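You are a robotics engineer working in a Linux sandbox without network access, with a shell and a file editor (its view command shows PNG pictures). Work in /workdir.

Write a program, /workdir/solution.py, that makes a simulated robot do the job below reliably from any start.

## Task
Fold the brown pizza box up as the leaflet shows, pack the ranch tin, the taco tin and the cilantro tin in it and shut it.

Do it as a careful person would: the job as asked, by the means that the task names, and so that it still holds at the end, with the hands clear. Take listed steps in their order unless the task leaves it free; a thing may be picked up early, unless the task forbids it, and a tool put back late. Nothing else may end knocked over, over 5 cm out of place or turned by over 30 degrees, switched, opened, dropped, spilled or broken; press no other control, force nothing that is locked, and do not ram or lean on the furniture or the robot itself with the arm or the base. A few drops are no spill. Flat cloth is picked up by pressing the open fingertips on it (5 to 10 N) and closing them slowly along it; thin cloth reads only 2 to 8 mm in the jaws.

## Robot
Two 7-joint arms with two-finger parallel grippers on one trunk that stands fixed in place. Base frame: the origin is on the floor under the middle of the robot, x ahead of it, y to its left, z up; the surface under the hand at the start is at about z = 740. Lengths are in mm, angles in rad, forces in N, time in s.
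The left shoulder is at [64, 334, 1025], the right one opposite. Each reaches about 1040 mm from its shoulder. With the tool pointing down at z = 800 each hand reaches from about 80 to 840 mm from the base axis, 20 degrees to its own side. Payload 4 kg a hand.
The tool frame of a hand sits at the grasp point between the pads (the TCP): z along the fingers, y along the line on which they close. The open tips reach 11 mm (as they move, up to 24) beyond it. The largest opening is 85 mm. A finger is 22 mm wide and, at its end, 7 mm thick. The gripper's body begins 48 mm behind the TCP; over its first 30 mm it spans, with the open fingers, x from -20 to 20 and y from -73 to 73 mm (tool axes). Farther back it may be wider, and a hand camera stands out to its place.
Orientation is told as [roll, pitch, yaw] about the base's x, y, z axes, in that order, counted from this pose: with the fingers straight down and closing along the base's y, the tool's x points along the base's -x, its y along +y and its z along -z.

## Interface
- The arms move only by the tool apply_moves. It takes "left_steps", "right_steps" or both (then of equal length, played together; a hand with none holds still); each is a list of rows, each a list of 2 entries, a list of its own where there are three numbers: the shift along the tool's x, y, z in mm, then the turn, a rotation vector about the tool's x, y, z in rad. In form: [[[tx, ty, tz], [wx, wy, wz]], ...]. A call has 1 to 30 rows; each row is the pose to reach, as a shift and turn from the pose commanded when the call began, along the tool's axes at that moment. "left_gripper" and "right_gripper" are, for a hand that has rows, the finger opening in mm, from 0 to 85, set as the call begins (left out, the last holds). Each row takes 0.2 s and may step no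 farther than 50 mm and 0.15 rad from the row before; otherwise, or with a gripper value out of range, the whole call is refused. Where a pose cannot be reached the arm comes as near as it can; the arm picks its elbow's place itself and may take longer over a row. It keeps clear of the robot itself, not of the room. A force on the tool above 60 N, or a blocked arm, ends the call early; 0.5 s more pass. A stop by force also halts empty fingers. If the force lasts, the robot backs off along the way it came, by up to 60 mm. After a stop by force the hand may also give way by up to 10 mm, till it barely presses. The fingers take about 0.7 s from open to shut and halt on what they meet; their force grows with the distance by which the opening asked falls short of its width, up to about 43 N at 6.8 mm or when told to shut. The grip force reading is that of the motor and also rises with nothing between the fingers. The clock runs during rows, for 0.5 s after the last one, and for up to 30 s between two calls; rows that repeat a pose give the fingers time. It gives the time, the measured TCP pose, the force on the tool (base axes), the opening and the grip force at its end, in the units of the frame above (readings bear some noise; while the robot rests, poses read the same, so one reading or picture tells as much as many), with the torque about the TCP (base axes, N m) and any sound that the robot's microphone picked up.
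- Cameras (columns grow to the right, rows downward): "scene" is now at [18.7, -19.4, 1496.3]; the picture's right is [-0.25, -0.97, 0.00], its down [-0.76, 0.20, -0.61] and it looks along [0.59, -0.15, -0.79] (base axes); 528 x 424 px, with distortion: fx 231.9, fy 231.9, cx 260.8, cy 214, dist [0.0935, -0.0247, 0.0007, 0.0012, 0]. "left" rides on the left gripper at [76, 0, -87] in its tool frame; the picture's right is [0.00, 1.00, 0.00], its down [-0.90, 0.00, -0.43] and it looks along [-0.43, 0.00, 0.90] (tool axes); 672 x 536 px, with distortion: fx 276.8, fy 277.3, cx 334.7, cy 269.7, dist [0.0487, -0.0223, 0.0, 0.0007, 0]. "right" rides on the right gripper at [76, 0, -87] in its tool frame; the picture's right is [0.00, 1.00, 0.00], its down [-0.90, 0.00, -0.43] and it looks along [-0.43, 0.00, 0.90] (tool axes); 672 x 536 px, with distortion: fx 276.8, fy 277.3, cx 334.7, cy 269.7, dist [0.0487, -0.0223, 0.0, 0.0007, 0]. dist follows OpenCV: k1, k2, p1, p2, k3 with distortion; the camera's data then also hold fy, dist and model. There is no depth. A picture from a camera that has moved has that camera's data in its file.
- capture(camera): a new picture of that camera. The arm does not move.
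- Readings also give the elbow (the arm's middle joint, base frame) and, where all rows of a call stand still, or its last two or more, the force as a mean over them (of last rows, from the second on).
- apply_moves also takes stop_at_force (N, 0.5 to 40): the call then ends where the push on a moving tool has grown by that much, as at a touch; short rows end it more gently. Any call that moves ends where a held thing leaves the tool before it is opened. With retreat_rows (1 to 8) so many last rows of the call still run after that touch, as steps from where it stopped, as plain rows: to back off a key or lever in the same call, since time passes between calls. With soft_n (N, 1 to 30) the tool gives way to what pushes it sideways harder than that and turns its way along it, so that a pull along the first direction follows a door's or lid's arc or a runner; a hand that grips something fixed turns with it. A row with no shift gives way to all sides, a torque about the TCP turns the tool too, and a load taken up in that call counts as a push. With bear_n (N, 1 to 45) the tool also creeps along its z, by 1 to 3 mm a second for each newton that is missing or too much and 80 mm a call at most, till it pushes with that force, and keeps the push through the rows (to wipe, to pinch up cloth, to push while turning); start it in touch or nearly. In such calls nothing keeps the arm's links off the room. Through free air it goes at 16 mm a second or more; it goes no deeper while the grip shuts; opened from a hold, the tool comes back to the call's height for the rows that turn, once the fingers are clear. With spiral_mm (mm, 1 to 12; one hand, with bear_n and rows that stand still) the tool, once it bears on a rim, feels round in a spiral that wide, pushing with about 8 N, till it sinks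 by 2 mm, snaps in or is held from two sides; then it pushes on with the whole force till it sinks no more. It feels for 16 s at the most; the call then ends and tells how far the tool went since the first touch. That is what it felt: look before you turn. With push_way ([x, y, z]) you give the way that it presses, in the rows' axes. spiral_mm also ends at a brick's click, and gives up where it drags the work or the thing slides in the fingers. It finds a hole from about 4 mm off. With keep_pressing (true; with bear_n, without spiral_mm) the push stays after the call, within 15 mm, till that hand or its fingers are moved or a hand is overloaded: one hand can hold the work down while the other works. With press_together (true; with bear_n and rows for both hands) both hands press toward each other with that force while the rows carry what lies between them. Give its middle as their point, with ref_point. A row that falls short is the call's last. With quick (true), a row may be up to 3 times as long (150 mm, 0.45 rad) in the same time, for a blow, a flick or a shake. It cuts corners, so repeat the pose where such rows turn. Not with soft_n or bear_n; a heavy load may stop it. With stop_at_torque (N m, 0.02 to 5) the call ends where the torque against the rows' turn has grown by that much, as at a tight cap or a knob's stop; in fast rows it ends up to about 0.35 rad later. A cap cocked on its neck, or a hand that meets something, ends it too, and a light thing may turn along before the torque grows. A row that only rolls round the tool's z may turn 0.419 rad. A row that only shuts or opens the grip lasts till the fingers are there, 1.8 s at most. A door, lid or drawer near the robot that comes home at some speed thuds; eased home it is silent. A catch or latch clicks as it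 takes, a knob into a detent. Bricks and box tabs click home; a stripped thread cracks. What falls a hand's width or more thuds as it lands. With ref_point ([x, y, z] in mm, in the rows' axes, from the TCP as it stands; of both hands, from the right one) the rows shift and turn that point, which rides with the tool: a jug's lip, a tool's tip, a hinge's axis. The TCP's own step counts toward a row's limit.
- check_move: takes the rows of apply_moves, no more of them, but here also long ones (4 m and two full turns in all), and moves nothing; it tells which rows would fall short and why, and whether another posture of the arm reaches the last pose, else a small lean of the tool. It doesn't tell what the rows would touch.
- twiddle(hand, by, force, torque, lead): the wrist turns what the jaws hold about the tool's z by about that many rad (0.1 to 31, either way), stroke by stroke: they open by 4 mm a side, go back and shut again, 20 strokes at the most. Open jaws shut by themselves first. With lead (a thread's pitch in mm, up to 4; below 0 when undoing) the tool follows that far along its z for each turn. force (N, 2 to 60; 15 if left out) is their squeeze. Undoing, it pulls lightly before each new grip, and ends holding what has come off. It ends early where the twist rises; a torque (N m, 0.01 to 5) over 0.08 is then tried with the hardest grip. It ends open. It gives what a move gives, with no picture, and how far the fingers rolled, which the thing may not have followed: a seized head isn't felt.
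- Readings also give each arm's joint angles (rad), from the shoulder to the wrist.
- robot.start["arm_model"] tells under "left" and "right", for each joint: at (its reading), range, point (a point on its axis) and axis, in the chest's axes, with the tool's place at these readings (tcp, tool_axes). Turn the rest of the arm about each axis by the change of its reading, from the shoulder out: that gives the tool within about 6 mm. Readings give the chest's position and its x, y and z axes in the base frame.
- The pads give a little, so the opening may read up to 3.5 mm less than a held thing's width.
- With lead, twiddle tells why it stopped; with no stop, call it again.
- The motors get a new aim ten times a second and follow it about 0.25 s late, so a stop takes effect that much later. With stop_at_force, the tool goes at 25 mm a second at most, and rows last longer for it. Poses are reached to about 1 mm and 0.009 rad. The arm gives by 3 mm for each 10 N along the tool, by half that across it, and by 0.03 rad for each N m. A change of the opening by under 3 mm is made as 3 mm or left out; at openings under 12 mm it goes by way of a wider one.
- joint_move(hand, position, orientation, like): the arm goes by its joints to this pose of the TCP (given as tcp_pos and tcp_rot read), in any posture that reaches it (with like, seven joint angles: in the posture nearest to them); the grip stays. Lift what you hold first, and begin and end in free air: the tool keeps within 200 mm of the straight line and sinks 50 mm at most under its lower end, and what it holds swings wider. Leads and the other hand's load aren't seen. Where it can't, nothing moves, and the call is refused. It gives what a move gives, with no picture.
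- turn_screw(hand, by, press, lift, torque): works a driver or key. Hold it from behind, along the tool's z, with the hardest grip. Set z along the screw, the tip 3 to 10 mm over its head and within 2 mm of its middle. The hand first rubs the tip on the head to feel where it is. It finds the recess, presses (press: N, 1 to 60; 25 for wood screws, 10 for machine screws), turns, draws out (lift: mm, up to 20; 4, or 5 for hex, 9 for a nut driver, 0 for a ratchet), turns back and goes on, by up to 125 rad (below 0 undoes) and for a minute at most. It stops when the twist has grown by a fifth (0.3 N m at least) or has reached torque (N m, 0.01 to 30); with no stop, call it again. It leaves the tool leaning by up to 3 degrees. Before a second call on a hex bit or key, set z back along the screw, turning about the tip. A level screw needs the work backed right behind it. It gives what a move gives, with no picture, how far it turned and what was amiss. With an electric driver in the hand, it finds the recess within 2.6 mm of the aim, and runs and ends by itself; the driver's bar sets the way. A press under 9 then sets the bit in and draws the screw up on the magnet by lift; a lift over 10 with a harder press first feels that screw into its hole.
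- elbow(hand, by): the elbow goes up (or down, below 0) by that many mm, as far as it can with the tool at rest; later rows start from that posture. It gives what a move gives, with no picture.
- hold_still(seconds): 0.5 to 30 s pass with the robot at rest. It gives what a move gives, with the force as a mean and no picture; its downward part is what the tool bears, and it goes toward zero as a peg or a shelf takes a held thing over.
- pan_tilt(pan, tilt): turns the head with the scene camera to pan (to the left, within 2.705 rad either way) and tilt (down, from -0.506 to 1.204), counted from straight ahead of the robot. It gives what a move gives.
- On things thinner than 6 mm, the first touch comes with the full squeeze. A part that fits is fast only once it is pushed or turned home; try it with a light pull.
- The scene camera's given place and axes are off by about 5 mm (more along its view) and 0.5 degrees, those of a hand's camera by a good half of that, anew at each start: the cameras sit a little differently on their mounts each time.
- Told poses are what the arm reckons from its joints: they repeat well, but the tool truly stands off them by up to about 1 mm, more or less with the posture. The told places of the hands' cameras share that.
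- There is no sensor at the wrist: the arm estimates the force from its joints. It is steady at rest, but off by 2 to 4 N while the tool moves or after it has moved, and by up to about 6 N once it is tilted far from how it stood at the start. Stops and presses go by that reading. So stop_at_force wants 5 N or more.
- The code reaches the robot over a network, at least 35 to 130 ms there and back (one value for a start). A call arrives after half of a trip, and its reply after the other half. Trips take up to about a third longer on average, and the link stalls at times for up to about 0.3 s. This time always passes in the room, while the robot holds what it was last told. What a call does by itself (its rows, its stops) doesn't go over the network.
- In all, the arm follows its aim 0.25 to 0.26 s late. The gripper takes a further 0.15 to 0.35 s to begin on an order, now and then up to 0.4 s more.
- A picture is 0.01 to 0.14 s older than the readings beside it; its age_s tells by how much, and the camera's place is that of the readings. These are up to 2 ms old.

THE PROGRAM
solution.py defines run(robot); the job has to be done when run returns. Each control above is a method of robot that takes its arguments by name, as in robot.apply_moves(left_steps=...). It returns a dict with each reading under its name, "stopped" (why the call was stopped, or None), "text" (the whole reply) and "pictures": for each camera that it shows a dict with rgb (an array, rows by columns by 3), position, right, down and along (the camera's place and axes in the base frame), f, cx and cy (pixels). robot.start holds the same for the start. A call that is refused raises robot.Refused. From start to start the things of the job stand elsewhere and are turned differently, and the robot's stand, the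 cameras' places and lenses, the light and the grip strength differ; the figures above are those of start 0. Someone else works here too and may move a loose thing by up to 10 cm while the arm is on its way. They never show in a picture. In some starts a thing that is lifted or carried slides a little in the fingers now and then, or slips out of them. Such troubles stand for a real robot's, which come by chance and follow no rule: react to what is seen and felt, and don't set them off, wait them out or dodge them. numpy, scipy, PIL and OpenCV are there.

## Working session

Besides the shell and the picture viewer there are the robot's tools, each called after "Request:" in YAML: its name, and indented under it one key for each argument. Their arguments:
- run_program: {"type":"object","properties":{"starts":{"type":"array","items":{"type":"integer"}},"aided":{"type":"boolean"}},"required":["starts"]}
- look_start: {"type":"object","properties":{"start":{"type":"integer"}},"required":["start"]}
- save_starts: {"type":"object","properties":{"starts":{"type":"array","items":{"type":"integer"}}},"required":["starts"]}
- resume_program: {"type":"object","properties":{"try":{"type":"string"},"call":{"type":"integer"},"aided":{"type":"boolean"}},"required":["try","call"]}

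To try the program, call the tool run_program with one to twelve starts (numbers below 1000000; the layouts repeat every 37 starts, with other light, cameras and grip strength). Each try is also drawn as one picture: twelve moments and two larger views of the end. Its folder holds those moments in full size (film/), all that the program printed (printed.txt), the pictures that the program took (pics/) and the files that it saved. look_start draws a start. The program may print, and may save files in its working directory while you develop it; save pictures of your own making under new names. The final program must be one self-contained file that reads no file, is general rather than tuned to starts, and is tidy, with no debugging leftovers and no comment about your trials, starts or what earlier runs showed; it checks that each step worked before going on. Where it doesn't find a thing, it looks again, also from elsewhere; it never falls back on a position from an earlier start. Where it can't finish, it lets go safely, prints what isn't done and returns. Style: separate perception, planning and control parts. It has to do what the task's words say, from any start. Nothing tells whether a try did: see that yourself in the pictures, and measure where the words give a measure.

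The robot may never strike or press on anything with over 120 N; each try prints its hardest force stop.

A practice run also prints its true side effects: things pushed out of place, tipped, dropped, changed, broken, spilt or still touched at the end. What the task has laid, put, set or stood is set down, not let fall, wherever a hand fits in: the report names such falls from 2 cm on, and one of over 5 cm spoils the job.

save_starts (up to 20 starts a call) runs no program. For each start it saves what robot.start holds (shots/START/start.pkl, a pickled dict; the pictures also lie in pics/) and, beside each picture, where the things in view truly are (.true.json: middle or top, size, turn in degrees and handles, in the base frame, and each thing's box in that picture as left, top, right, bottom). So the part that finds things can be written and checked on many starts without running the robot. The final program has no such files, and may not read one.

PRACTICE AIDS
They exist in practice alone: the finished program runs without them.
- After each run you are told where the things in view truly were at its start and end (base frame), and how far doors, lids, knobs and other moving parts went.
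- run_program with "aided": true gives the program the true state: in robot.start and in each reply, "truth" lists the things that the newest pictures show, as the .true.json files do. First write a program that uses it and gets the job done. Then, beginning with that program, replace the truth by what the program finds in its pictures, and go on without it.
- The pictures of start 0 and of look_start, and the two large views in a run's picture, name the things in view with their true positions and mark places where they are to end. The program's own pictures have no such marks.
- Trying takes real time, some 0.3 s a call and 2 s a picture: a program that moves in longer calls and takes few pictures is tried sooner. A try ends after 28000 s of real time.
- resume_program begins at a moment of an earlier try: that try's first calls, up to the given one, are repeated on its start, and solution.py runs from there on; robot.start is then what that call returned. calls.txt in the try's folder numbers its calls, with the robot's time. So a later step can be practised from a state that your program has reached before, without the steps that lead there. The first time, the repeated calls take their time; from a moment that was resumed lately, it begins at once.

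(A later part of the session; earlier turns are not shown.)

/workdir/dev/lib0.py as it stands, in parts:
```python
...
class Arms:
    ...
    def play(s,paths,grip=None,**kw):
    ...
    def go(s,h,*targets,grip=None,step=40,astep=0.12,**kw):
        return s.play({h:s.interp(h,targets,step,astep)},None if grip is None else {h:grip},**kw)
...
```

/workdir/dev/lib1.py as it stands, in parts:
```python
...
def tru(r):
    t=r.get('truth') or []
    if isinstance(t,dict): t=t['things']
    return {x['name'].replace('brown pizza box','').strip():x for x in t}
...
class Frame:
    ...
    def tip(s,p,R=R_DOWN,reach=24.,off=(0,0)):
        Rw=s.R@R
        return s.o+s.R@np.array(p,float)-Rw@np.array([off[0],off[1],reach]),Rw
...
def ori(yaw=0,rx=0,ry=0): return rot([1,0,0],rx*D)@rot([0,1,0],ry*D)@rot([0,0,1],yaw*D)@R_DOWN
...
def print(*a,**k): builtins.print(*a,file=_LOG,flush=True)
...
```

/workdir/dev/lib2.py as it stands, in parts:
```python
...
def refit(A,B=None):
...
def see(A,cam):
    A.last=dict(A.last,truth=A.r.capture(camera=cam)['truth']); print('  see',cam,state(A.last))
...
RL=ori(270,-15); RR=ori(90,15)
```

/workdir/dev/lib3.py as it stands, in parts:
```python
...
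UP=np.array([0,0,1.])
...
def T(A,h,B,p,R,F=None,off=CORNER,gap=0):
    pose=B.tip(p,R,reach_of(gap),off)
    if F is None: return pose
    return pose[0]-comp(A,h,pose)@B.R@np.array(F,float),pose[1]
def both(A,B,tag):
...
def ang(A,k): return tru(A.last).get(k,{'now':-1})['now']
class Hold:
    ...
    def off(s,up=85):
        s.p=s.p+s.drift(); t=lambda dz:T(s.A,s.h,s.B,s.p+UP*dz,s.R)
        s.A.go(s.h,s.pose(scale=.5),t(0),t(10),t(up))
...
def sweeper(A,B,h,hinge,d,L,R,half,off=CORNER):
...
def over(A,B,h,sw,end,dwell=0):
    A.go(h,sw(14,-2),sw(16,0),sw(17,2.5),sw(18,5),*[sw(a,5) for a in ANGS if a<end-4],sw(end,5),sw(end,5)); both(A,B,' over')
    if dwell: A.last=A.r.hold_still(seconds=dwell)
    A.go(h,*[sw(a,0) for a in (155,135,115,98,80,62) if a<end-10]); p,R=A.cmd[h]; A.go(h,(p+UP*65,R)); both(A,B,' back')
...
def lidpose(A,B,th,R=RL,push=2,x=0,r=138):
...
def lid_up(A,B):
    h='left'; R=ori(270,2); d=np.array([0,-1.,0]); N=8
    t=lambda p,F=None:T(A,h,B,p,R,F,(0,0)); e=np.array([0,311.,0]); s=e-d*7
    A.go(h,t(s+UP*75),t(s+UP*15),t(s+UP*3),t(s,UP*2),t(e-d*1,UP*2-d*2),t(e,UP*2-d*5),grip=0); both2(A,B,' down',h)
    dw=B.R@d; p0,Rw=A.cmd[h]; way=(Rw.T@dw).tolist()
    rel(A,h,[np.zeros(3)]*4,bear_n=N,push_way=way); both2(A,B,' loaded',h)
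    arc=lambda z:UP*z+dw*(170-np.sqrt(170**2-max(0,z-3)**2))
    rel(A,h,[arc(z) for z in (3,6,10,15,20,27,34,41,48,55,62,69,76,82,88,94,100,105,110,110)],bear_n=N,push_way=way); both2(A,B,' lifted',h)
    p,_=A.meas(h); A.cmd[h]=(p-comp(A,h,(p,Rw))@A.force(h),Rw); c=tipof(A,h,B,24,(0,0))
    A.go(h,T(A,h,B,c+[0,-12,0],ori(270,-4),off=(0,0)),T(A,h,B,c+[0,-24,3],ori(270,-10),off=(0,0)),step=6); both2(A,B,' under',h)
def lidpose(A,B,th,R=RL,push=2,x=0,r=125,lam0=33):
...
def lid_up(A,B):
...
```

```bash
cd /workdir && for r in 030 034 035 038 039; do echo "== $r"; awk '/^def run\(robot\)/{f=1} f' runs/${r}_start24/solution.py 2>/dev/null || ls runs/${r}_start24; done; ls runs/039_start24 runs/038_start24; cat runs/038_start24/log.txt runs/039_start24/log.txt | cut -c1-260
```

```text
== 030
def run(robot):
    A=Arms(robot)
    see(A,'right')
    B=refit(A)
    H=Hold(A,B,'left',(0,35))
    side(A,B,H,1)
    A.go('right',B.tip([100,-90,100],RR),B.tip([-150,-90,100],RR))
    see(A,'right')
    B=refit(A)
    side(A,B,H,-1)
    A.go('right',B.tip([-130,-100,100],RR))
    H.off()
    A.go('left',B.tip([0,130,100],RL))
    see(A,'left'); B=refit(A)
    H=Hold(A,B,'right',(0,-35),N=18)
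    ear(A,B,'left',1,1)
    ear(A,B,'left',-1,1)
    H.off()
    A.go('right',B.tip([0,-150,120],RR))
    H=Hold(A,B,'left',(0,35),N=25)
    see(A,'right')
    ear(A,B,'right',-1,-1); nudge(A,B,-1)
    A.go('right',B.tip([-110,-120,100],RR))
    ear(A,B,'right',1,-1); nudge(A,B,1)
    H.off()
    A.go('right',B.tip([100,-150,120],RR),B.tip([0,-200,120],ori(180,0)))
    see(A,'right')
== 034
def run(robot):
    A=Arms(robot)
    A.last=robot.elbow(hand='right',by=60); A.show('right'); print(A.last['right_elbow'],A.last['text'][:200])
    see(A,'right'); B=refit(A)
    H=Hold(A,B,'left',(0,25))
    H.lean((0,9))
    front_up(A,B); A.show('right')
    H.lean((0,0))
    roll(A,B)
    A.go('right',T(A,'right',B,[0,-150,130],ori(180,0),off=(0,0)))
    H.off()
    see(A,'right')
== 035
def run(robot):
    A=Arms(robot)
    see(A,'right'); B=refit(A)
    A.go('left',B.tip([0,290,130],RL))
    A.go('right',B.tip([0,-150,140],RR),grip=0)
    A.last=robot.elbow(hand='right',by=60)
    A.go('right',B.tip([0,180,140],RR)); A.show('right')
    H=Hold(A,B,'right',(0,180),N=30,high=100)
    see(A,'left')
    tab(A,B,H,'right lid wing',(87,245),(-1,0),41,RL,5,162,4)
    A.go('left',B.tip([110,260,110],RL),B.tip([-130,260,110],RL))
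    tab(A,B,H,'left lid wing',(-87,245),(1,0),41,RL,5,162,4)
    A.go('left',B.tip([-110,260,110],RL),B.tip([0,340,110],RL)); see(A,'left')
    tab(A,B,H,'lid flap',(0,298.5),(0,-1),40.2,ori(270,2),11,168,4,(0,0))
    A.go('left',B.tip([0,340,110],RL))
    H.off(110)
    A.go('right',B.tip([0,150,140],RR),B.tip([0,-100,140],RR)); see(A,'left')
== 038
def run(robot):
    A=Arms(robot)
    see(A,'left'); B=refit(A)
    H=WallHold(A,B,24); H.lean((0,-6))
    see(A,'right')
    lid_up(A,B)
    A.go('left',*[lidpose(A,B,a,push=2) for a in (14,20,26,33,40,50,60)],step=20); both(A,B,'60')
    A.go('left',*[lidpose(A,B,a,push=2) for a in (70,80,90,100)],step=20); both(A,B,'100')
    if ang(A,'back wall')<30: return
    for a in (110,120,130,140,150,158,164,170,175,180):
        A.go('left',lidpose(A,B,a),step=15); both(A,B,f'{a}')
        if a==130: see(A,'right')
        if np.linalg.norm(A.force('left'))>20: break
    see(A,'right')
    A.last=robot.hold_still(seconds=5); both(A,B,'dwell')
    p,R=A.cmd['left']
    for dz in (5,10,20,40,80,130):
        A.go('left',(p+UP*dz,R),step=10); both(A,B,f'up {dz}')
    H.off(50)
    see(A,'right'); see(A,'left')
== 039
def run(robot):
    A=Arms(robot)
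    B=Frame(511,26,-5*D)
    t=lambda y,z,F=None:T(A,'left',B,[0,y,z],RL,F)
    A.go('left',t(-15,54),t(-45,54),step=8); both(A,B,'fw')
    for z in (50,47,45,43,41,38,35):
        A.go('left',t(-45,z),t(-45,z)); both(A,B,f'z {z}')
        if np.linalg.norm(A.force('left'))>30: break
    see(A,'right')
    for z in (50,56,70,100,130):
        A.go('left',t(-45,z),step=10); both(A,B,f'up {z}')
    for i in range(3):
        A.last=robot.hold_still(seconds=2); both(A,B,'wait')
runs/038_start24:
calls.txt
film
film.png
log.txt
pics
printed.txt
raw.txt
solution.py

runs/039_start24:
calls.txt
film
film.png
log.txt
pics
printed.txt
raw.txt
solution.py
  see left box 512,29,742 y-5 t0 Ls=90 Rs=91 Lbe=97 Rbe=96 top=79 in=100 Lw=93 Rw=91 flap=98
hold | l [ -5.2 353.7 107.5] F[0. 1. 0.] g0 | r [  -0.9 -101.9   47. ] F[ 3.  4. 17.] g0 | box 512,29,743 y-5 t1 Ls=90 Rs=91 Lbe=97 Rbe=96 top=80 in=98 bw=-1 Lw=93 Rw=91 flap=98 t 279.2 
  see right box 512,29,742 y-5 t0 Ls=90 Rs=91 Lbe=97 Rbe=96 fw=90 top=80 in=98 Lw=93 Rw=91 flap=98
 down [ -0.1 310.1   0.2] F [-1.  3.  3.] g0/16 Ls=90 Rs=91 Lbe=97 Rbe=96 fw=90 top=80 in=98 Lw=93 Rw=91 flap=98 (array([-0.,  0.,  2.]), 0) 
 loaded [ -0.1 310.1   0.3] F [-0.  8.  3.] g0/16 Ls=90 Rs=91 Lbe=97 Rbe=96 fw=90 top=80 in=98 Lw=93 Rw=91 flap=98 (array([-0.,  0.,  2.]), 0) 
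 lifted [ -1.1 266.  118.7] F [-1.  5.  4.] g0/16 Ls=90 Rs=91 Lbe=97 Rbe=96 fw=90 top=80 in=98 bw=10 lid=33 Lw=93 Rw=91 flap=98 (array([ 0., -1.,  1.]), 0) 
 let go [  1.5 324.2   2.6] F [-0.  2.  7.] g0/21 Ls=90 Rs=91 Lbe=97 Rbe=96 fw=90 top=81 in=98 bw=-1 lid=7 Lw=93 Rw=91 flap=98 (array([-0.,  0.,  2.]), 0) 
60 | l [  1.1 224.4 124. ] F[ 0.  1. -1.] g0 | r [  -1.7 -102.7   47.3] F[ 1. -3. 17.] g0 | 511,25,741 t0 Lbe=96 fw=91 top=81 bw=23 lid=36 t 294.8 
100 | l [  0.5 106.2 169.1] F[ 0.  1. -1.] g0 | bw=62 lid=38 t 297.6 
110 | l [  0.7  75.2 167.5] F[ 1. -0.  2.] g0 | bw=72 t 298.8 
120 | l [  1.5  45.5 160.3] F[1. 2. 2.] g0 | bw=83 lid=37 t 299.9 
130 | l [  0.9  23.4 147.8] F[0. 2. 1.] g0 | bw=91 lid=38 t 300.9 
  see right box 511,25,741 y-5 t0 Ls=90 Rs=91 Lbe=96 Rbe=96 fw=91 top=81 in=98 bw=91 lid=38 Lw=93 Rw=91 flap=98
140 | l [  0.9   5.7 131.2] F[2. 3. 1.] g0 | lid=48 t 301.9 
150 | l [  0.9  -7.9 112.4] F[2. 2. 1.] g0 | lid=59 t 303.0 
158 | l [  1.2 -16.6  95.8] F[ 1. -0.  3.] g0 | lid=67 t 303.9 
164 | l [  1.6 -21.3  81.8] F[0. 1. 2.] g0 | lid=73 t 304.8 
170 | l [  0.7 -23.8  69.8] F[2. 1. 2.] g0 | 511,26,741 lid=80 t 305.5 
175 | l [  1.7 -25.5  61.1] F[3. 1. 1.] g0 | lid=84 t 306.3 
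180 | l [  1.5 -26.   50.2] F[2. 1. 2.] g0 | bw=90 lid=91 t 307.0 
  see right box 511,26,741 y-5 t0 Ls=90 Rs=91 Lbe=96 Rbe=96 fw=91 top=81 in=98 bw=90 lid=91 Lw=93 Rw=91 flap=98
dwell | lid=90 t 312.6 
up 5 | l [  1.2 -25.6  54.7] F[0. 1. 1.] g0 | lid=89 t 313.4 
up 10 | l [  1.3 -25.5  60.2] F[1. 1. 0.] g0 | t 314.1 
up 20 | l [  0.7 -25.9  69.7] F[ 2. -1.  0.] g0 | t 314.9 
up 40 | l [  1.7 -26.1  90.4] F[1. 1. 1.] g0 | Lbe=93 Rbe=94 bw=86 lid=76 t 315.8 
up 80 | l [  1.3 -26.  130.3] F[ 1.  1. -0.] g0 | Lbe=90 Rbe=92 bw=83 lid=65 t 317.1 
up 130 | l [  1.  -26.4 180.6] F[2. 1. 1.] g0 | Lbe=89 bw=50 lid=53 t 318.8 
  see right box 511,26,741 y-5 t0 Ls=90 Rs=91 Lbe=89 Rbe=92 fw=90 top=81 in=98 bw=50 lid=53 Lw=93 Rw=91 flap=98
  see left box 511,26,741 y-5 t0 Ls=90 Rs=91 Lbe=89 Rbe=92 fw=90 top=81 in=98 lid=53 Lw=93 Rw=91 flap=98
fw | l [  0.1 -40.9  54.3] F[-1.  9.  2.] g0 | r [  -1.2 -100.1   46.8] F[ 0. -6. 16.] g0 | box 511,26,742 y-5 t0 Ls=90 Rs=91 Lbe=96 Rbe=96 fw=90 top=81 in=98 bw=91 lid=88 Lw=93 Rw=91 flap=98 t 309.0 
z 50 | l [  0.8 -41.5  53.9] F[-2. 10.  8.] g0 | t 310.0 
z 47 | l [  1.4 -42.4  52.5] F[-2. 10. 11.] g0 | t1 lid=89 t 310.9 
z 45 | l [  2.2 -42.   50.7] F[ 0.  9. 11.] g0 | lid=90 t 311.9 
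z 43 | l [  2.5 -42.1  49.2] F[ 0. 10. 12.] g0 | 511,26,743 lid=91 t 312.8 
z 41 | t 313.8 
z 38 | l [  2.9 -40.9  45.9] F[ 1. 11. 12.] g0 | 511,26,741 t0 lid=92 t 314.7 
z 35 | l [  2.9 -41.   45.7] F[-0. 12. 17.] g0 | t 315.6 
  see right box 511,26,741 y-5 t0 Ls=90 Rs=91 Lbe=96 Rbe=96 fw=90 top=81 in=98 bw=91 lid=92 Lw=93 Rw=91 flap=98
up 50 | l [  0.9 -39.   46.3] F[ 4.  8. -4.] g0 | bw=89 lid=94 flap=96 t 316.6 
up 56 | l [  0.6 -40.7  54.5] F[1. 7. 1.] g0 | bw=88 lid=91 t 317.4 
up 70 | l [  0.8 -42.6  68.6] F[2. 6. 0.] g0 | Lbe=95 bw=87 lid=85 t 318.3 
up 100 | l [ -0.5 -44.9 100.6] F[1. 1. 0.] g0 | Lbe=91 Rbe=92 fw=91 bw=86 lid=75 t 319.5 
up 130 | l [ -0.1 -44.7 130.6] F[ 1.  1. -1.] g0 | Lbe=90 Rbe=91 bw=84 lid=67 t 320.6 
wait | t 323.1 
wait | t 325.7 
wait | r [ -1.4 -99.3  47.2] F[ 2. -5. 17.] g0 | t 328.2 
```

```bash
cd /workdir && ls -la v | head -50; ls runs/038_start24/pics runs/038_start24/film; cat runs/039_start24/printed.txt | head
```

```text
total 14676
drwxr-xr-x 2 agent agent    4096 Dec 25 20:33 .
drwxr-xr-x 9 agent agent    4096 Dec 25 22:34 ..
-rw-r--r-- 1 agent agent 1641995 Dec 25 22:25 a.png
-rw-r--r-- 1 agent agent 1249374 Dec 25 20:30 b.png
-rw-r--r-- 1 agent agent 2675599 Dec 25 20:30 m0.png
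-rw-r--r-- 1 agent agent 2755428 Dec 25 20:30 m1.png
-rw-r--r-- 1 agent agent 2700645 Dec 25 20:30 m2.png
-rw-r--r-- 1 agent agent 2775434 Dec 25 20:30 m3.png
-rw-r--r-- 1 agent agent  534347 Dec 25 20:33 o012.png
-rw-r--r-- 1 agent agent  670332 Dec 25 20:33 o014.png
runs/038_start24/film:
00_273s.png
01_273s.png
02_289s.png
03_289s.png
04_289s.png
05_305s.png
06_305s.png
07_321s.png
08_321s.png
09_321s.png
10_321s.png
11_321s.png

runs/038_start24/pics:
164_left.json
164_left.png
168_right.json
168_right.png
179_right.json
179_right.png
188_right.json
188_right.png
198_right.json
198_right.png
199_left.json
199_left.png
```

View /workdir/runs/038_start24/film.png

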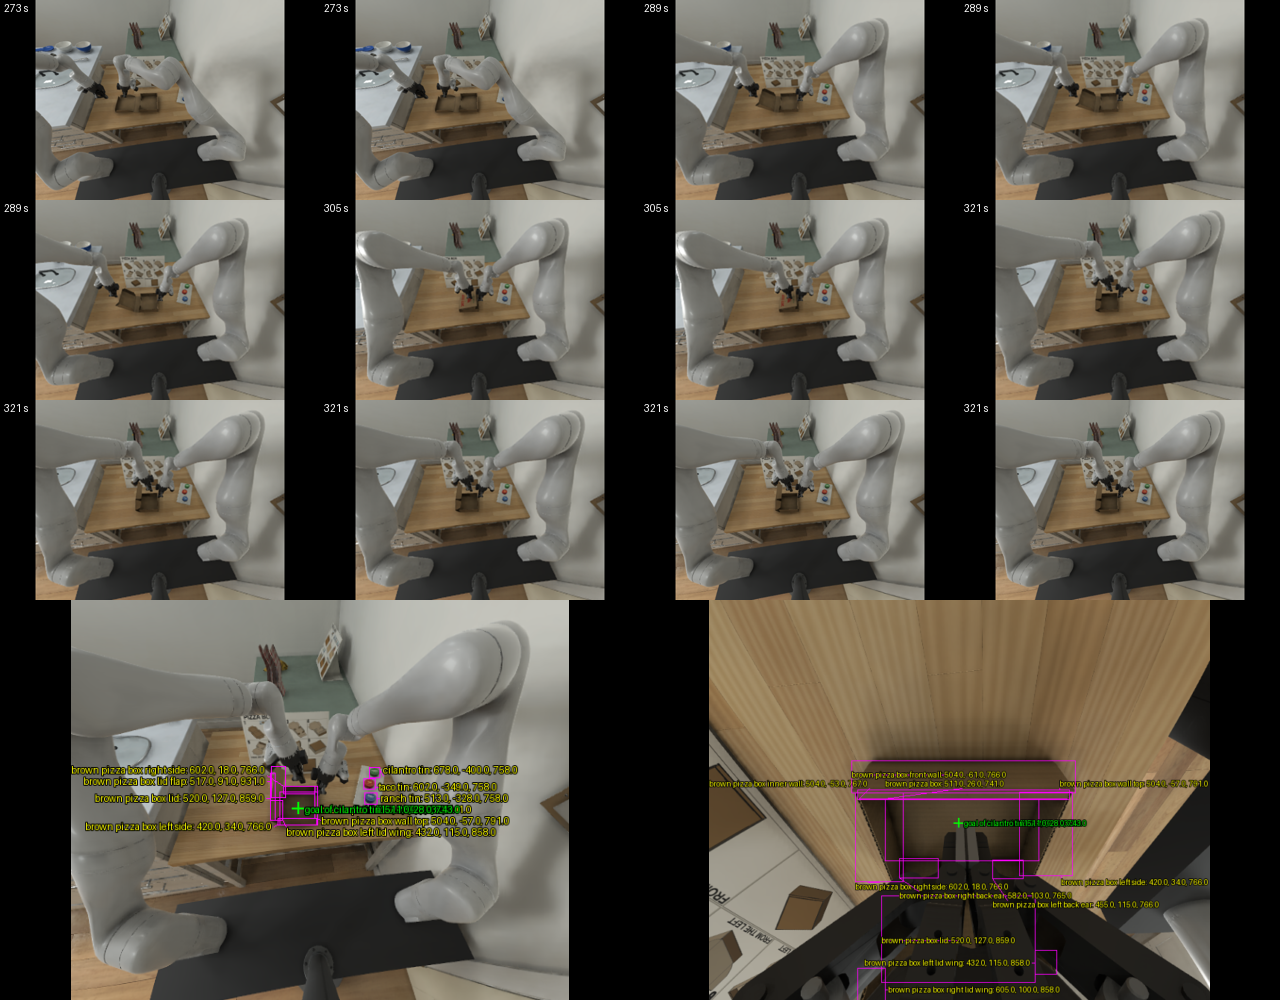

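```bash
cd /workdir
./mk <<'EOF'
def run(robot):
    A=Arms(robot)
    see(A,'left'); B=refit(A)
    print({k:v for k,v in tru(A.last).items() if k in ('lid flap','')})
    A.go('right',B.tip([0,180,140],RR))
    H=Hold(A,B,'right',(0,180),N=20,high=100)
    t=lambda y,z,F=None:T(A,'left',B,[0,y,z],RL,F,off=(0,0))
    A.go('left',t(300,110),t(272,80),t(272,30),t(285,30)); both(A,B,'in')
    def pose(a):
        a*=D; return t(298.5+30*np.cos(a)-11*np.sin(a)*1.0,3+30*np.sin(a)+2)
    for seq in ((80,60,45),):
        A.go('left',*[pose(a) for a in seq],step=10); both(A,B,'pushed')
        A.last=robot.hold_still(seconds=3); both(A,B,'dwell')
        A.go('left',*[pose(a) for a in (60,80,100)],t(272,30),step=10); both(A,B,'released')
    A.go('left',*[pose(a) for a in (80,60,45,30,15,0)],step=10); both(A,B,'pushed')
    A.last=robot.hold_still(seconds=5); both(A,B,'dwell')
    A.go('left',*[pose(a) for a in (15,30,45,60,80,100)],t(272,30),step=10); both(A,B,'released')
    A.last=robot.hold_still(seconds=5); both(A,B,'wait')
    A.go('left',t(272,80),t(300,110)); H.off(110); see(A,'left')
EOF
```

```text
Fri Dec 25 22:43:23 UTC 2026
```

Request:
resume_program:
  try: "runs/035_start24"
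  call: 128
  aided: true

```text
start 24: the program ran to its end; ended at 310 s after 15 calls; force stops 0; side effects: none; picture: runs/040_start24/film.png
truly, at the start (base frame, mm): brown pizza box middle [517.0, 32.0, 741.0], turned -2.0 degrees; ranch tin middle [513.0, -328.0, 758.0], turned -118.0 degrees; brown pizza box inside top [517.0, 33.0, 743.0], turned -2.0 degrees; taco tin middle [602.0, -349.0, 758.0], turned -111.0 degrees; cilantro tin middle [678.0, -400.0, 758.0], turned -104.0 degrees; brown pizza box left side middle [401.0, 36.0, 741.0], turned to 0.0 degrees (shut 90.0, open 0.0); brown pizza box left front ear middle [397.0, -76.0, 741.0], turned to -0.0 degrees (shut 90.0, open 0.0); brown pizza box left back ear middle [405.0, 147.0, 741.0], turned to 0.0 degrees (shut 90.0, open 0.0); brown pizza box front wall middle [513.0, -80.0, 741.0], turned to -0.0 degrees (shut 90.0, open 0.0); brown pizza box wall top middle [512.0, -107.0, 741.0], turned to -0.0 degrees (shut 90.0, open 0.0); brown pizza box inner wall middle [511.0, -135.0, 741.0], turned to 0.0 degrees (shut 90.0, open 0.0); brown pizza box back wall middle [521.0, 143.0, 741.0], turned to -0.0 degrees (shut 90.0, open 0.0); seasoning board middle [599.0, -357.0, 744.0], turned -113.0 degrees; brown pizza box right side middle [633.0, 27.0, 741.0], turned to 0.0 degrees (shut 90.0, open 0.0); brown pizza box left lid wing middle [419.0, 256.0, 741.0], turned to 0.0 degrees (shut 90.0, open 0.0); brown pizza box right front ear middle [629.0, -85.0, 741.0], turned to -0.0 degrees (shut 90.0, open 0.0)
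truly, at the end (base frame, mm): brown pizza box middle [512.0, 29.0, 742.0], turned -5.0 degrees; ranch tin middle [513.0, -328.0, 758.0], turned -118.0 degrees; brown pizza box inside top [512.0, 30.0, 743.0], turned -5.0 degrees; brown pizza box lid flap middle [539.0, 344.0, 750.0], turned to 25.6 degrees (shut 90.0, open 0.0); brown pizza box lid middle [530.0, 245.0, 741.0], turned to 0.0 degrees (shut 90.0, open 0.0); brown pizza box right lid wing middle [617.0, 241.0, 761.0], turned to 91.0 degrees (shut 90.0, open 0.0); brown pizza box left lid wing middle [445.0, 256.0, 760.0], turned to 92.7 degrees (shut 90.0, open 0.0); brown pizza box back wall middle [521.0, 140.0, 742.0], turned to -0.0 degrees (shut 90.0, open 0.0); brown pizza box right back ear middle [582.0, 103.0, 765.0], turned to 96.3 degrees (shut 90.0, open 0.0); brown pizza box left back ear middle [455.0, 114.0, 766.0], turned to 96.6 degrees (shut 90.0, open 0.0); brown pizza box right side middle [603.0, 21.0, 766.0], turned to 91.3 degrees (shut 90.0, open 0.0); brown pizza box left side middle [421.0, 37.0, 766.0], turned to 90.3 degrees (shut 90.0, open 0.0); brown pizza box wall top middle [505.0, -54.0, 791.0], turned to 78.6 degrees (shut 90.0, open 0.0); brown pizza box inner wall middle [505.0, -51.0, 768.0], turned to 100.4 degrees (shut 90.0, open 0.0); pizza box leaflet middle [830.0, 46.0, 873.0], turned -93.0 degrees
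truly, parts that move: brown pizza box left side turns from 90 (shut) to 0 (open) degrees: 0 at the start, 0 to 90.3 on the way, 90.3 at the end; brown pizza box left front ear turns from 90 (shut) to 0 (open) degrees: -0 at the start, -0 to -0 on the way, -0 at the end; brown pizza box left back ear turns from 90 (shut) to 0 (open) degrees: 0 at the start, 0 to 96.6 on the way, 96.6 at the end; brown pizza box front wall turns from 90 (shut) to 0 (open) degrees: -0 at the start, -0 to -0 on the way, -0 at the end; brown pizza box wall top turns from 90 (shut) to 0 (open) degrees: -0 at the start, -0 to 78.6 on the way, 78.6 at the end; brown pizza box inner wall turns from 90 (shut) to 0 (open) degrees: 0 at the start, 0 to 100.4 on the way, 100.4 at the end; brown pizza box back wall turns from 90 (shut) to 0 (open) degrees: -0 at the start, -0.1 to -0 on the way, -0 at the end; brown pizza box right side turns from 90 (shut) to 0 (open) degrees: 0 at the start, 0 to 91.3 on the way, 91.3 at the end
```

```bash
cd /workdir && ./L2
```

```text
/workdir/runs/040_start24
 see left box 512,29,742 y-5 t0 Ls=90 Rs=91 top=79 in=100 Lw=93 Rw=91 flap=98
{'': {'name': 'brown pizza box', 'centre': [512.0, 29.0, 742.0], 'size': [183.0, 173.0, 3.0], 'yaw': -5.0, 'tilt': 0, 'foot_top_z': [740.0, 743.0]}, 'lid flap': {'name': 'brown pizza box lid flap', 'centre': [537.0, 324.0, 761.0], 'handles': [[537.0, 322.0, 774.0]], 'moves': 'turns', 'axis': [1.0, -0.09, 0.0], 'pivot': [538.0, 327.0, 741.0], 'now': 98.0, 'shut_open': [90.0, 0.0]}}
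hold | l [ -5.3 353.8 107.6] F[1. 1. 1.] g0 | r [ -0.1 179.7 1.8] F[ 1. 2. 19.] g0 | box 512,29,741 y-5 t0 Ls=90 Rs=91 top=79 in=100 Lw=93 Rw=91 flap=98 t 281.4 
in | l [ -0.7 295.7 26.9] F[ 2. -0. 1.] g0 | flap=84 t 283.3 
pushed | l [ -0.4 322.7 23.4] F[ 1. -2. 1.] g0 | 512,29,742 flap=39 t 284.7 
dwell | flap=40 t 288.2 
released | l [ 0.2 283.2 27.3] F[2. 0. 2.] g0 | 512,29,741 flap=66 t 290.2 
pushed | l [ -0.4 340.1 2.6] F[2. 1. 3.] g0 | 512,29,742 t 292.6 
dwell | 512,29,741 t 298.2 
released | l [ -0.3 283.1 27.3] F[2. 1. 0.] g0 | flap=26 t 300.7 
wait | t 306.3 
 see left box 512,29,742 y-5 t0 Ls=90 Rs=91 top=79 Lw=93 Rw=91 flap=26
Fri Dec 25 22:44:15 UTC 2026
143 309.6 s capture
```

```bash
cd /workdir
cat >> dev/lib3.py <<'EOF'
def wallpose(A,B,lean,N=18,Fy=0,dz=0,y=-87.5):
    return T(A,'right',B,[0,y,52+dz],ori(90,lean),(0,Fy,N),off=(0,0))
EOF
./mk <<'EOF'
def run(robot):
    A=Arms(robot)
    see(A,'left'); B=refit(A)
    H=Hold(A,B,'right',(0,180),N=20,high=100)
    A.go('left',B.tip([0,352,110],RL),B.tip([0,352,20],RL))
    over(A,B,'left',sweeper(A,B,'left',(0,298.5),(0,-1),40.2,ori(270,2),11,(0,0)),102,2)
    A.go('left',B.tip([0,340,110],RL)); H.off(110)
    A.go('right',B.tip([0,150,140],RR),B.tip([0,-88,140],RR)); see(A,'right'); B=refit(A)
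    W=lambda *a,**k:wallpose(A,B,*a,**k)
    A.go('right',W(15,0,dz=30),W(15,0,dz=5),W(15,0),W(15,8),W(15,16),W(15,24),W(15,24),W(15,18)); both(A,B,'hold')
    lid_up(A,B)
    A.go('left',*[lidpose(A,B,a,push=2) for a in (14,20,26,33,40,50,60,70,80,90,100,110,120,130,140)],step=20); both(A,B,'140')
    A.go('right',W(20),W(25)); both(A,B,'lean')
    see(A,'right')
    for a in (150,155,158):
        A.go('left',lidpose(A,B,a),step=15); both(A,B,f'{a}')
    for l,a in ((18,156),(11,154),(4,153),(-3,153)):
        A.play({'left':[lidpose(A,B,a)]*2,'right':[W(l+3.5),W(l)]}); both(A,B,f'{l} {a}')
    see(A,'right')
    for a in (157,161,165,169,172):
        A.go('left',lidpose(A,B,a),step=15); both(A,B,f'{a}')
    A.go('right',W(6),W(15)); both(A,B,'lean')
    for a in (176,179,181):
        A.go('left',lidpose(A,B,a),step=15); both(A,B,f'{a}')
    see(A,'right')
    p,R=A.cmd['left']; A.go('left',(p+UP*10,R),(p+UP*100,R),step=20); both(A,B,'left up')
    A.go('right',W(15,8),W(15,0),W(15,0,dz=10),W(15,0,dz=80)); both(A,B,'right up')
    see(A,'right')
    for i in range(3):
        A.last=robot.hold_still(seconds=8); both(A,B,'wait')
    see(A,'right'); print(ang(A,'lid'),ang(A,'back wall'),ang(A,'lid flap'))
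EOF
```

```text
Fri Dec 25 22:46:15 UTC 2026
```

Request:
resume_program:
  try: "runs/040_start24"
  call: 143
  aided: true

```text
start 24: the program ran to its end; ended at 393 s after 45 calls; force stops 0; side effects: none; picture: runs/041_start24/film.png
truly, at the start (base frame, mm): brown pizza box middle [517.0, 32.0, 741.0], turned -2.0 degrees; ranch tin middle [513.0, -328.0, 758.0], turned -118.0 degrees; brown pizza box inside top [517.0, 33.0, 743.0], turned -2.0 degrees; taco tin middle [602.0, -349.0, 758.0], turned -111.0 degrees; cilantro tin middle [678.0, -400.0, 758.0], turned -104.0 degrees; brown pizza box left side middle [401.0, 36.0, 741.0], turned to 0.0 degrees (shut 90.0, open 0.0); brown pizza box left front ear middle [397.0, -76.0, 741.0], turned to -0.0 degrees (shut 90.0, open 0.0); brown pizza box left back ear middle [405.0, 147.0, 741.0], turned to 0.0 degrees (shut 90.0, open 0.0); brown pizza box front wall middle [513.0, -80.0, 741.0], turned to -0.0 degrees (shut 90.0, open 0.0); brown pizza box wall top middle [512.0, -107.0, 741.0], turned to -0.0 degrees (shut 90.0, open 0.0); brown pizza box inner wall middle [511.0, -135.0, 741.0], turned to 0.0 degrees (shut 90.0, open 0.0); brown pizza box back wall middle [521.0, 143.0, 741.0], turned to -0.0 degrees (shut 90.0, open 0.0); seasoning board middle [599.0, -357.0, 744.0], turned -113.0 degrees; brown pizza box right side middle [633.0, 27.0, 741.0], turned to 0.0 degrees (shut 90.0, open 0.0); brown pizza box left lid wing middle [419.0, 256.0, 741.0], turned to 0.0 degrees (shut 90.0, open 0.0); brown pizza box right front ear middle [629.0, -85.0, 741.0], turned to -0.0 degrees (shut 90.0, open 0.0)
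truly, at the end (base frame, mm): brown pizza box middle [512.0, 29.0, 742.0], turned -5.0 degrees; ranch tin middle [513.0, -328.0, 758.0], turned -118.0 degrees; brown pizza box inside top [512.0, 30.0, 743.0], turned -5.0 degrees; taco tin middle [602.0, -349.0, 758.0], turned -111.0 degrees; cilantro tin middle [678.0, -400.0, 758.0], turned -104.0 degrees; brown pizza box wall top middle [504.0, -55.0, 790.0], turned to 93.8 degrees (shut 90.0, open 0.0); brown pizza box front wall middle [504.0, -58.0, 766.0], turned to 89.4 degrees (shut 90.0, open 0.0); brown pizza box inner wall middle [505.0, -51.0, 766.0], turned to 85.3 degrees (shut 90.0, open 0.0); brown pizza box right side middle [602.0, 21.0, 766.0], turned to 91.2 degrees (shut 90.0, open 0.0); brown pizza box left side middle [421.0, 36.0, 766.0], turned to 90.2 degrees (shut 90.0, open 0.0); brown pizza box right back ear middle [582.0, 103.0, 765.0], turned to 96.3 degrees (shut 90.0, open 0.0); brown pizza box left back ear middle [455.0, 114.0, 766.0], turned to 96.5 degrees (shut 90.0, open 0.0); brown pizza box back wall middle [521.0, 139.0, 742.0], turned to -0.0 degrees (shut 90.0, open 0.0); brown pizza box lid middle [530.0, 245.0, 741.0], turned to 0.0 degrees (shut 90.0, open 0.0); brown pizza box right lid wing middle [617.0, 241.0, 761.0], turned to 90.9 degrees (shut 90.0, open 0.0); brown pizza box left lid wing middle [445.0, 256.0, 760.0], turned to 92.7 degrees (shut 90.0, open 0.0)
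truly, parts that move: brown pizza box left side turns from 90 (shut) to 0 (open) degrees: 0 at the start, 0 to 90.3 on the way, 90.2 at the end; brown pizza box left front ear turns from 90 (shut) to 0 (open) degrees: -0 at the start, -0 to -0 on the way, -0 at the end; brown pizza box left back ear turns from 90 (shut) to 0 (open) degrees: 0 at the start, 0 to 96.6 on the way, 96.5 at the end; brown pizza box front wall turns from 90 (shut) to 0 (open) degrees: -0 at the start, -0 to 90.5 on the way, 89.4 at the end; brown pizza box wall top turns from 90 (shut) to 0 (open) degrees: -0 at the start, -0 to 94.7 on the way, 93.8 at the end; brown pizza box inner wall turns from 90 (shut) to 0 (open) degrees: 0 at the start, 0 to 100.4 on the way, 85.3 at the end; brown pizza box back wall turns from 90 (shut) to 0 (open) degrees: -0 at the start, -1.7 to -0 on the way, -0 at the end; brown pizza box right side turns from 90 (shut) to 0 (open) degrees: 0 at the start, 0 to 91.3 on the way, 91.2 at the end
```

```bash
cd /workdir && ./L2
```

```text
/workdir/runs/041_start24
 see left box 512,29,742 y-5 t0 Ls=90 Rs=91 top=79 Lw=93 Rw=91 flap=26
hold | l [ 0.1 310.6 107.1] F[0. 0. 3.] g0 | r [ 0.7 179.5 1.7] F[ 1. 2. 18.] g0 | box 512,29,742 y-5 t0 Ls=90 Rs=91 top=79 Lw=93 Rw=91 flap=26 t 312.7 
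 over | l [ -0.1 314.5 28.6] F[2. 4. 0.] g0 | 512,29,741 flap=105 t 318.0 
 back | l [ -0.1 340.2 89.1] F[ 0. -1. 2.] g0 | 512,29,742 flap=45 t 322.5 
 see right box 512,29,742 y-5 t0 Ls=90 Rs=91 fw=90 top=79 in=100 Lw=93 Rw=91 flap=45
hold | l [ 1.7 351. 107.5] F[-0. 0. 1.] g0 | r [ -0. -98.8 47.9] F[ 3. 2. 13.] g0 | 512,29,743 t1 fw=90 top=81 in=98 bw=-2 t 329.9 heard: click, click
 down [ 1.2 310.5 3.2] F [-1. 5. 11.] g0/16 Ls=90 Rs=91 fw=90 top=81 in=98 bw=-2 lid=-1 Lw=93 Rw=91 flap=4 (([ 0., -1., 4.]), 2) 
 loaded [ 1.4 306.2 3. ] F [ 0. 5. 11.] g0/16 Ls=90 Rs=91 fw=90 top=81 in=98 bw=-2 lid=-1 Lw=93 Rw=91 flap=4 (([ 0., -1., 4.]), 2) 
 lifted [ 0.4 184.7 119.6] F [1. 2. 1.] g0/21 Ls=90 Rs=91 fw=90 top=81 in=98 bw=-1 lid=-1 Lw=93 Rw=91 flap=26 (([ 0., -1., 3.]), 1) 
 let go [ 0.9 322.5 5.4] F [-2. 1. 14.] g0/16 Ls=90 Rs=91 fw=90 top=81 in=98 bw=-1 lid=-1 Lw=93 Rw=91 flap=1 (([ 0., -1., 3.]), 1) 
140 | l [ 0.4 5.3 130.9] F[0. 1. 1.] g0 | 511,28,743 bw=-1 lid=-1 t 348.7 
lean | r [ -0.6 -99.2 45.1] F[ 2. 2. 14.] g0 | 511,28,742 t0 t 349.6 
 see right box 511,28,742 y-5 t0 Ls=90 Rs=91 fw=90 top=81 in=98 Lw=93 Rw=91
150 | l [ 0.1 -8.9 112.3] F[2. 1. 1.] g0 | t 350.6 
155 | l [ 0.3 -14.6 101.8] F[2. 1. 0.] g0 | t 351.4 
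158 | l [ 0.7 -17. 95.5] F[ 0. 0. -0.] g0 | t 352.1 
18 156 | l [ 0.9 -15.5 99.7] F[ 1. -1. 1.] g0 | r [ -0.8 -100.7 46.6] F[ 3. 2. 13.] g0 | t 353.1 
11 154 | l [ 0.8 -13.4 104.1] F[1. 1. 1.] g0 | r [ -0.8 -101.2 48.1] F[ 1. -0. 16.] g0 | t 354.1 
4 153 | l [ 0.4 -12.3 106.3] F[ 1. -1. 1.] g0 | r [ -0.7 -100.7 50.1] F[-0. -1. 15.] g0 | 511,28,741 top=82 in=97 t 355.0 
-3 153 | r [ -0.8 -100.7 51.8] F[ 1. -2. 18.] g0 | top=88 in=92 t 355.9 
 see right box 511,28,741 y-5 t0 Ls=90 Rs=91 fw=90 top=88 Lw=93 Rw=91 flap=26
157 | l [ 0.6 -15.5 98.2] F[0. 6. 2.] g0 | top=89 flap=26 t 356.8 
161 | l [ 1.3 -17.6 89.7] F[1. 6. 3.] g0 | 511,28,742 top=90 t 357.5 
165 | l [ 2.4 -19.3 81.6] F[1. 8. 6.] g0 | r [ -0.7 -101.7 51.1] F[ 1. -5. 16.] g0 | fw=89 t 358.2 
169 | l [ 3.1 -20.7 77.1] F[ 1. 9. 10.] g0 | 511,28,743 t1 top=91 bw=-2 t 359.0 
172 | l [ 4.3 -21.9 76.4] F[-3. 12. 16.] g0 | r [ -0.6 -104.1 51. ] F[-0. -8. 17.] g0 | 512,28,745 t3 top=95 t 359.7 
lean | l [ 1.4 -26.5 67.7] F[2. 1. 2.] g0 | r [ -0.6 -100.8 46.9] F[ 1. -1. 14.] g0 | 512,28,742 t0 fw=90 top=94 t 361.1 
176 | l [ 0.8 -25.7 58.3] F[1. 1. 1.] g0 | t 361.8 
179 | l [ 1. -26.6 52. ] F[0. 1. 2.] g0 | t 362.7 
181 | l [ 0.4 -26.8 48.3] F[1. 1. 1.] g0 | t 363.5 
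 see right box 512,28,742 y-5 t0 Ls=90 Rs=91 fw=90 top=94 in=85 Lw=93 Rw=91
left up | l [ 0.5 -26.8 148.4] F[1. 1. 0.] g0 | in=85 t 365.4 
right up | r [ 0.2 -99.2 128.2] F[ 1. 1. -1.] g0 | 512,29,742 fw=89 t 367.0 
 see right box 512,29,742 y-5 t0 Ls=90 Rs=91 fw=89 top=94 in=85 Lw=93 Rw=91
wait | t 375.6 
wait | t 384.1 
wait | t 392.7 
 see right box 512,29,742 y-5 t0 Ls=90 Rs=91 fw=89 top=94 in=85 Lw=93 Rw=91
0.0 -0.0 -1
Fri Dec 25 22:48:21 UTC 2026
188 392.7 s capture
```

```bash
cd /workdir && sed -i 's/e=np.array(\[0,311.,0\]); s=e-d\*7$/e=np.array([0,311.,0]); s=e-d*35/; s/t(s,UP\*2),t(e-d\*1,UP\*2-d\*2),t(e,UP\*2-d\*5),grip=0/t(s,UP*1),t(e-d*20,UP*1),t(e-d*10,UP*1-d*2),t(e-d*1,UP*2-d*3),t(e,UP*2-d*5),grip=0/' dev/lib3.py && tail -16 dev/lib3.py | head -8; sed -n 143,156p runs/041_start24/calls.txt
./mk <<'EOF'
def run(robot):
    A=Arms(robot)
    see(A,'right'); B=refit(A)
    W=lambda l,N=20,Fy=-5,**k:wallpose(A,B,l,N,Fy*min(1,N/20),**k)
    A.go('right',W(5,0,dz=30),W(5,0,dz=5),W(5,0),W(5,8),W(5,16),W(5,24),W(5,24),W(10),W(15)); both(A,B,'hold')
    lid_up(A,B)
    A.go('left',*[lidpose(A,B,a,push=2) for a in (14,20,26,33,40,50,60,70,80,90,100,110,120,130,140)],step=20); both(A,B,'140')
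    if ang(A,'back wall')<30: return
    A.go('right',W(20),W(25)); both(A,B,'lean')
    see(A,'right')
    for a in (150,155,158):
        A.go('left',lidpose(A,B,a),step=15); both(A,B,f'{a}')
    for l,a in ((18,156),(11,154),(4,153),(-3,153)):
        A.play({'left':[lidpose(A,B,a)]*2,'right':[W(l+3.5),W(l)]}); both(A,B,f'{l} {a}')
    see(A,'right')
    for a in (157,161,165,169,172):
        A.go('left',lidpose(A,B,a),step=15); both(A,B,f'{a}')
    A.go('right',W(6),W(15)); both(A,B,'lean')
    for a in (176,179,181):
        A.go('left',lidpose(A,B,a),step=15); both(A,B,f'{a}')
    see(A,'right')
    p,R=A.cmd['left']; A.go('left',(p+UP*10,R),(p+UP*100,R),step=20); both(A,B,'left up')
    A.go('right',W(15,8),W(15,0),W(15,0,dz=10),W(15,0,dz=80)); both(A,B,'right up')
    see(A,'right')
    for i in range(2):
        A.last=robot.hold_still(seconds=8); both(A,B,'wait')
    see(A,'right'); print(ang(A,'lid'),ang(A,'back wall'),ang(A,'lid flap'))
EOF
```

```text
        e=hg+u*164-n*1.5; o=min(164-r,(e[2]-11*fn[2]-4)/-zt[2]); p=e-fn*(11-push)+zt*o
    else:
        c=hg+u*r-n*1.5; p=c-n*(11*abs(n@fn)-push)
    return T(A,'left',B,p,R,off=(0,0))
def lid_up(A,B):
    h='left'; R=ori(270,2); d=np.array([0,-1.,0]); N=8
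    t=lambda p,F=None:T(A,h,B,p,R,F,(0,0)); e=np.array([0,311.,0]); s=e-d*35
    A.go(h,t(s+UP*75),t(s+UP*15),t(s+UP*3),t(s,UP*1),t(e-d*20,UP*1),t(e-d*10,UP*1-d*2),t(e-d*1,UP*2-d*3),t(e,UP*2-d*5),grip=0); both2(A,B,' down',h)
143 309.6 s capture
144 309.6 s capture
145 312.0 s apply_moves
146 312.7 s apply_moves
147 314.3 s apply_moves
148 318.0 s apply_moves
149 320.6 s hold_still
150 321.5 s apply_moves
151 322.5 s apply_moves
152 323.6 s apply_moves
153 325.4 s apply_moves
154 327.5 s apply_moves
155 327.6 s capture
156 329.9 s apply_moves
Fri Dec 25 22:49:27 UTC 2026
```

Request:
resume_program:
  try: "runs/041_start24"
  call: 155
  aided: true

```text
start 24: the program ran to its end; ended at 348 s after 7 calls; force stops 0; side effects: kit box roll is still touched; picture: runs/042_start24/film.png
truly, at the start (base frame, mm): brown pizza box middle [517.0, 32.0, 741.0], turned -2.0 degrees; ranch tin middle [513.0, -328.0, 758.0], turned -118.0 degrees; brown pizza box inside top [517.0, 33.0, 743.0], turned -2.0 degrees; taco tin middle [602.0, -349.0, 758.0], turned -111.0 degrees; cilantro tin middle [678.0, -400.0, 758.0], turned -104.0 degrees; brown pizza box left side middle [401.0, 36.0, 741.0], turned to 0.0 degrees (shut 90.0, open 0.0); brown pizza box left front ear middle [397.0, -76.0, 741.0], turned to -0.0 degrees (shut 90.0, open 0.0); brown pizza box left back ear middle [405.0, 147.0, 741.0], turned to 0.0 degrees (shut 90.0, open 0.0); brown pizza box front wall middle [513.0, -80.0, 741.0], turned to -0.0 degrees (shut 90.0, open 0.0); brown pizza box wall top middle [512.0, -107.0, 741.0], turned to -0.0 degrees (shut 90.0, open 0.0); brown pizza box inner wall middle [511.0, -135.0, 741.0], turned to 0.0 degrees (shut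 90.0, open 0.0); brown pizza box back wall middle [521.0, 143.0, 741.0], turned to -0.0 degrees (shut 90.0, open 0.0); seasoning board middle [599.0, -357.0, 744.0], turned -113.0 degrees; brown pizza box right side middle [633.0, 27.0, 741.0], turned to 0.0 degrees (shut 90.0, open 0.0); brown pizza box left lid wing middle [419.0, 256.0, 741.0], turned to 0.0 degrees (shut 90.0, open 0.0); brown pizza box right front ear middle [629.0, -85.0, 741.0], turned to -0.0 degrees (shut 90.0, open 0.0)
truly, at the end (base frame, mm): brown pizza box middle [510.0, 19.0, 741.0], turned -5.0 degrees; ranch tin middle [513.0, -328.0, 758.0], turned -118.0 degrees; brown pizza box inside top [510.0, 21.0, 743.0], turned -5.0 degrees; taco tin middle [602.0, -349.0, 758.0], turned -111.0 degrees; cilantro tin middle [678.0, -400.0, 758.0], turned -104.0 degrees; brown pizza box wall top middle [503.0, -63.0, 791.0], turned to 84.0 degrees (shut 90.0, open 0.0); brown pizza box inner wall middle [503.0, -59.0, 767.0], turned to 95.1 degrees (shut 90.0, open 0.0); brown pizza box front wall middle [502.0, -67.0, 766.0], turned to 90.6 degrees (shut 90.0, open 0.0); brown pizza box right side middle [601.0, 11.0, 766.0], turned to 91.2 degrees (shut 90.0, open 0.0); brown pizza box left side middle [419.0, 28.0, 766.0], turned to 90.2 degrees (shut 90.0, open 0.0); brown pizza box right back ear middle [581.0, 93.0, 765.0], turned to 96.5 degrees (shut 90.0, open 0.0); brown pizza box left back ear middle [453.0, 105.0, 766.0], turned to 96.7 degrees (shut 90.0, open 0.0); brown pizza box back wall middle [520.0, 130.0, 741.0], turned to 0.0 degrees (shut 90.0, open 0.0); brown pizza box lid middle [528.0, 220.0, 790.0], turned to 36.4 degrees (shut 90.0, open 0.0); brown pizza box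 right lid wing middle [614.0, 203.0, 807.0], turned to 90.8 degrees (shut 90.0, open 0.0); brown pizza box left lid wing middle [442.0, 219.0, 807.0], turned to 92.6 degrees (shut 90.0, open 0.0)
truly, parts that move: brown pizza box left side turns from 90 (shut) to 0 (open) degrees: 0 at the start, 0 to 90.3 on the way, 90.2 at the end; brown pizza box left front ear turns from 90 (shut) to 0 (open) degrees: -0 at the start, -0 to -0 on the way, -0 at the end; brown pizza box left back ear turns from 90 (shut) to 0 (open) degrees: 0 at the start, 0 to 96.7 on the way, 96.7 at the end; brown pizza box front wall turns from 90 (shut) to 0 (open) degrees: -0 at the start, -0 to 90.6 on the way, 90.6 at the end; brown pizza box wall top turns from 90 (shut) to 0 (open) degrees: -0 at the start, -0 to 84 on the way, 84 at the end; brown pizza box inner wall turns from 90 (shut) to 0 (open) degrees: 0 at the start, 0 to 100.4 on the way, 95.1 at the end; brown pizza box back wall turns from 90 (shut) to 0 (open) degrees: -0 at the start, -1.1 to 8.8 on the way, 0 at the end; brown pizza box right side turns from 90 (shut) to 0 (open) degrees: 0 at the start, 0 to 91.3 on the way, 91.2 at the end
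```

```bash
cd /workdir && ./L2
```

```text
/workdir/runs/042_start24
 see right box 512,29,742 y-5 t0 Ls=90 Rs=91 fw=90 top=79 in=100 Lw=93 Rw=91 flap=45
hold | l [ 1.7 351.1 107.5] F[ 0. -0. 1.] g0 | r [ 0.4 -96.5 48.4] F[ 4. 2. 13.] g0 | box 512,29,742 y-5 t1 Ls=90 Rs=91 fw=89 top=83 in=96 bw=-1 Lw=93 Rw=91 flap=45 t 330.2 heard: click, click
 down [ 0.6 310.5 4.2] F [-1. 5. 11.] g0/16 Ls=90 Rs=91 fw=89 top=83 in=96 bw=-1 Lw=93 Rw=91 flap=92 (([-0., 0., 2.]), 0) 
 loaded [ 0.6 310.4 4.2] F [-1. 8. 12.] g0/16 Ls=90 Rs=91 fw=89 top=83 in=96 bw=-1 lid=1 Lw=93 Rw=91 flap=92 (([-0., 0., 2.]), 0) 
 lifted [ -0.4 267.4 119.7] F [0. 4. 3.] g0/16 Ls=90 Rs=91 fw=90 top=83 in=96 bw=9 lid=33 Lw=93 Rw=91 flap=55 (([-1., -2., 1.]), 0) 
 let go [ 2.1 321.7 2.7] F [-2. 1. 8.] g0/16 Ls=90 Rs=91 fw=90 top=84 in=96 bw=-1 lid=4 Lw=93 Rw=91 flap=51 (([-1., -2., 2.]), 0) 
140 | l [ 1.4 5. 132.8] F[1. 1. 1.] g0 | r [ -1.4 -101.4 49.1] F[ 1. -7. 18.] g0 | 510,19,741 t0 fw=91 top=84 in=95 lid=36 flap=40 t 348.4 
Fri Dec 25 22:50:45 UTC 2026
162 348.4 s apply_moves
```

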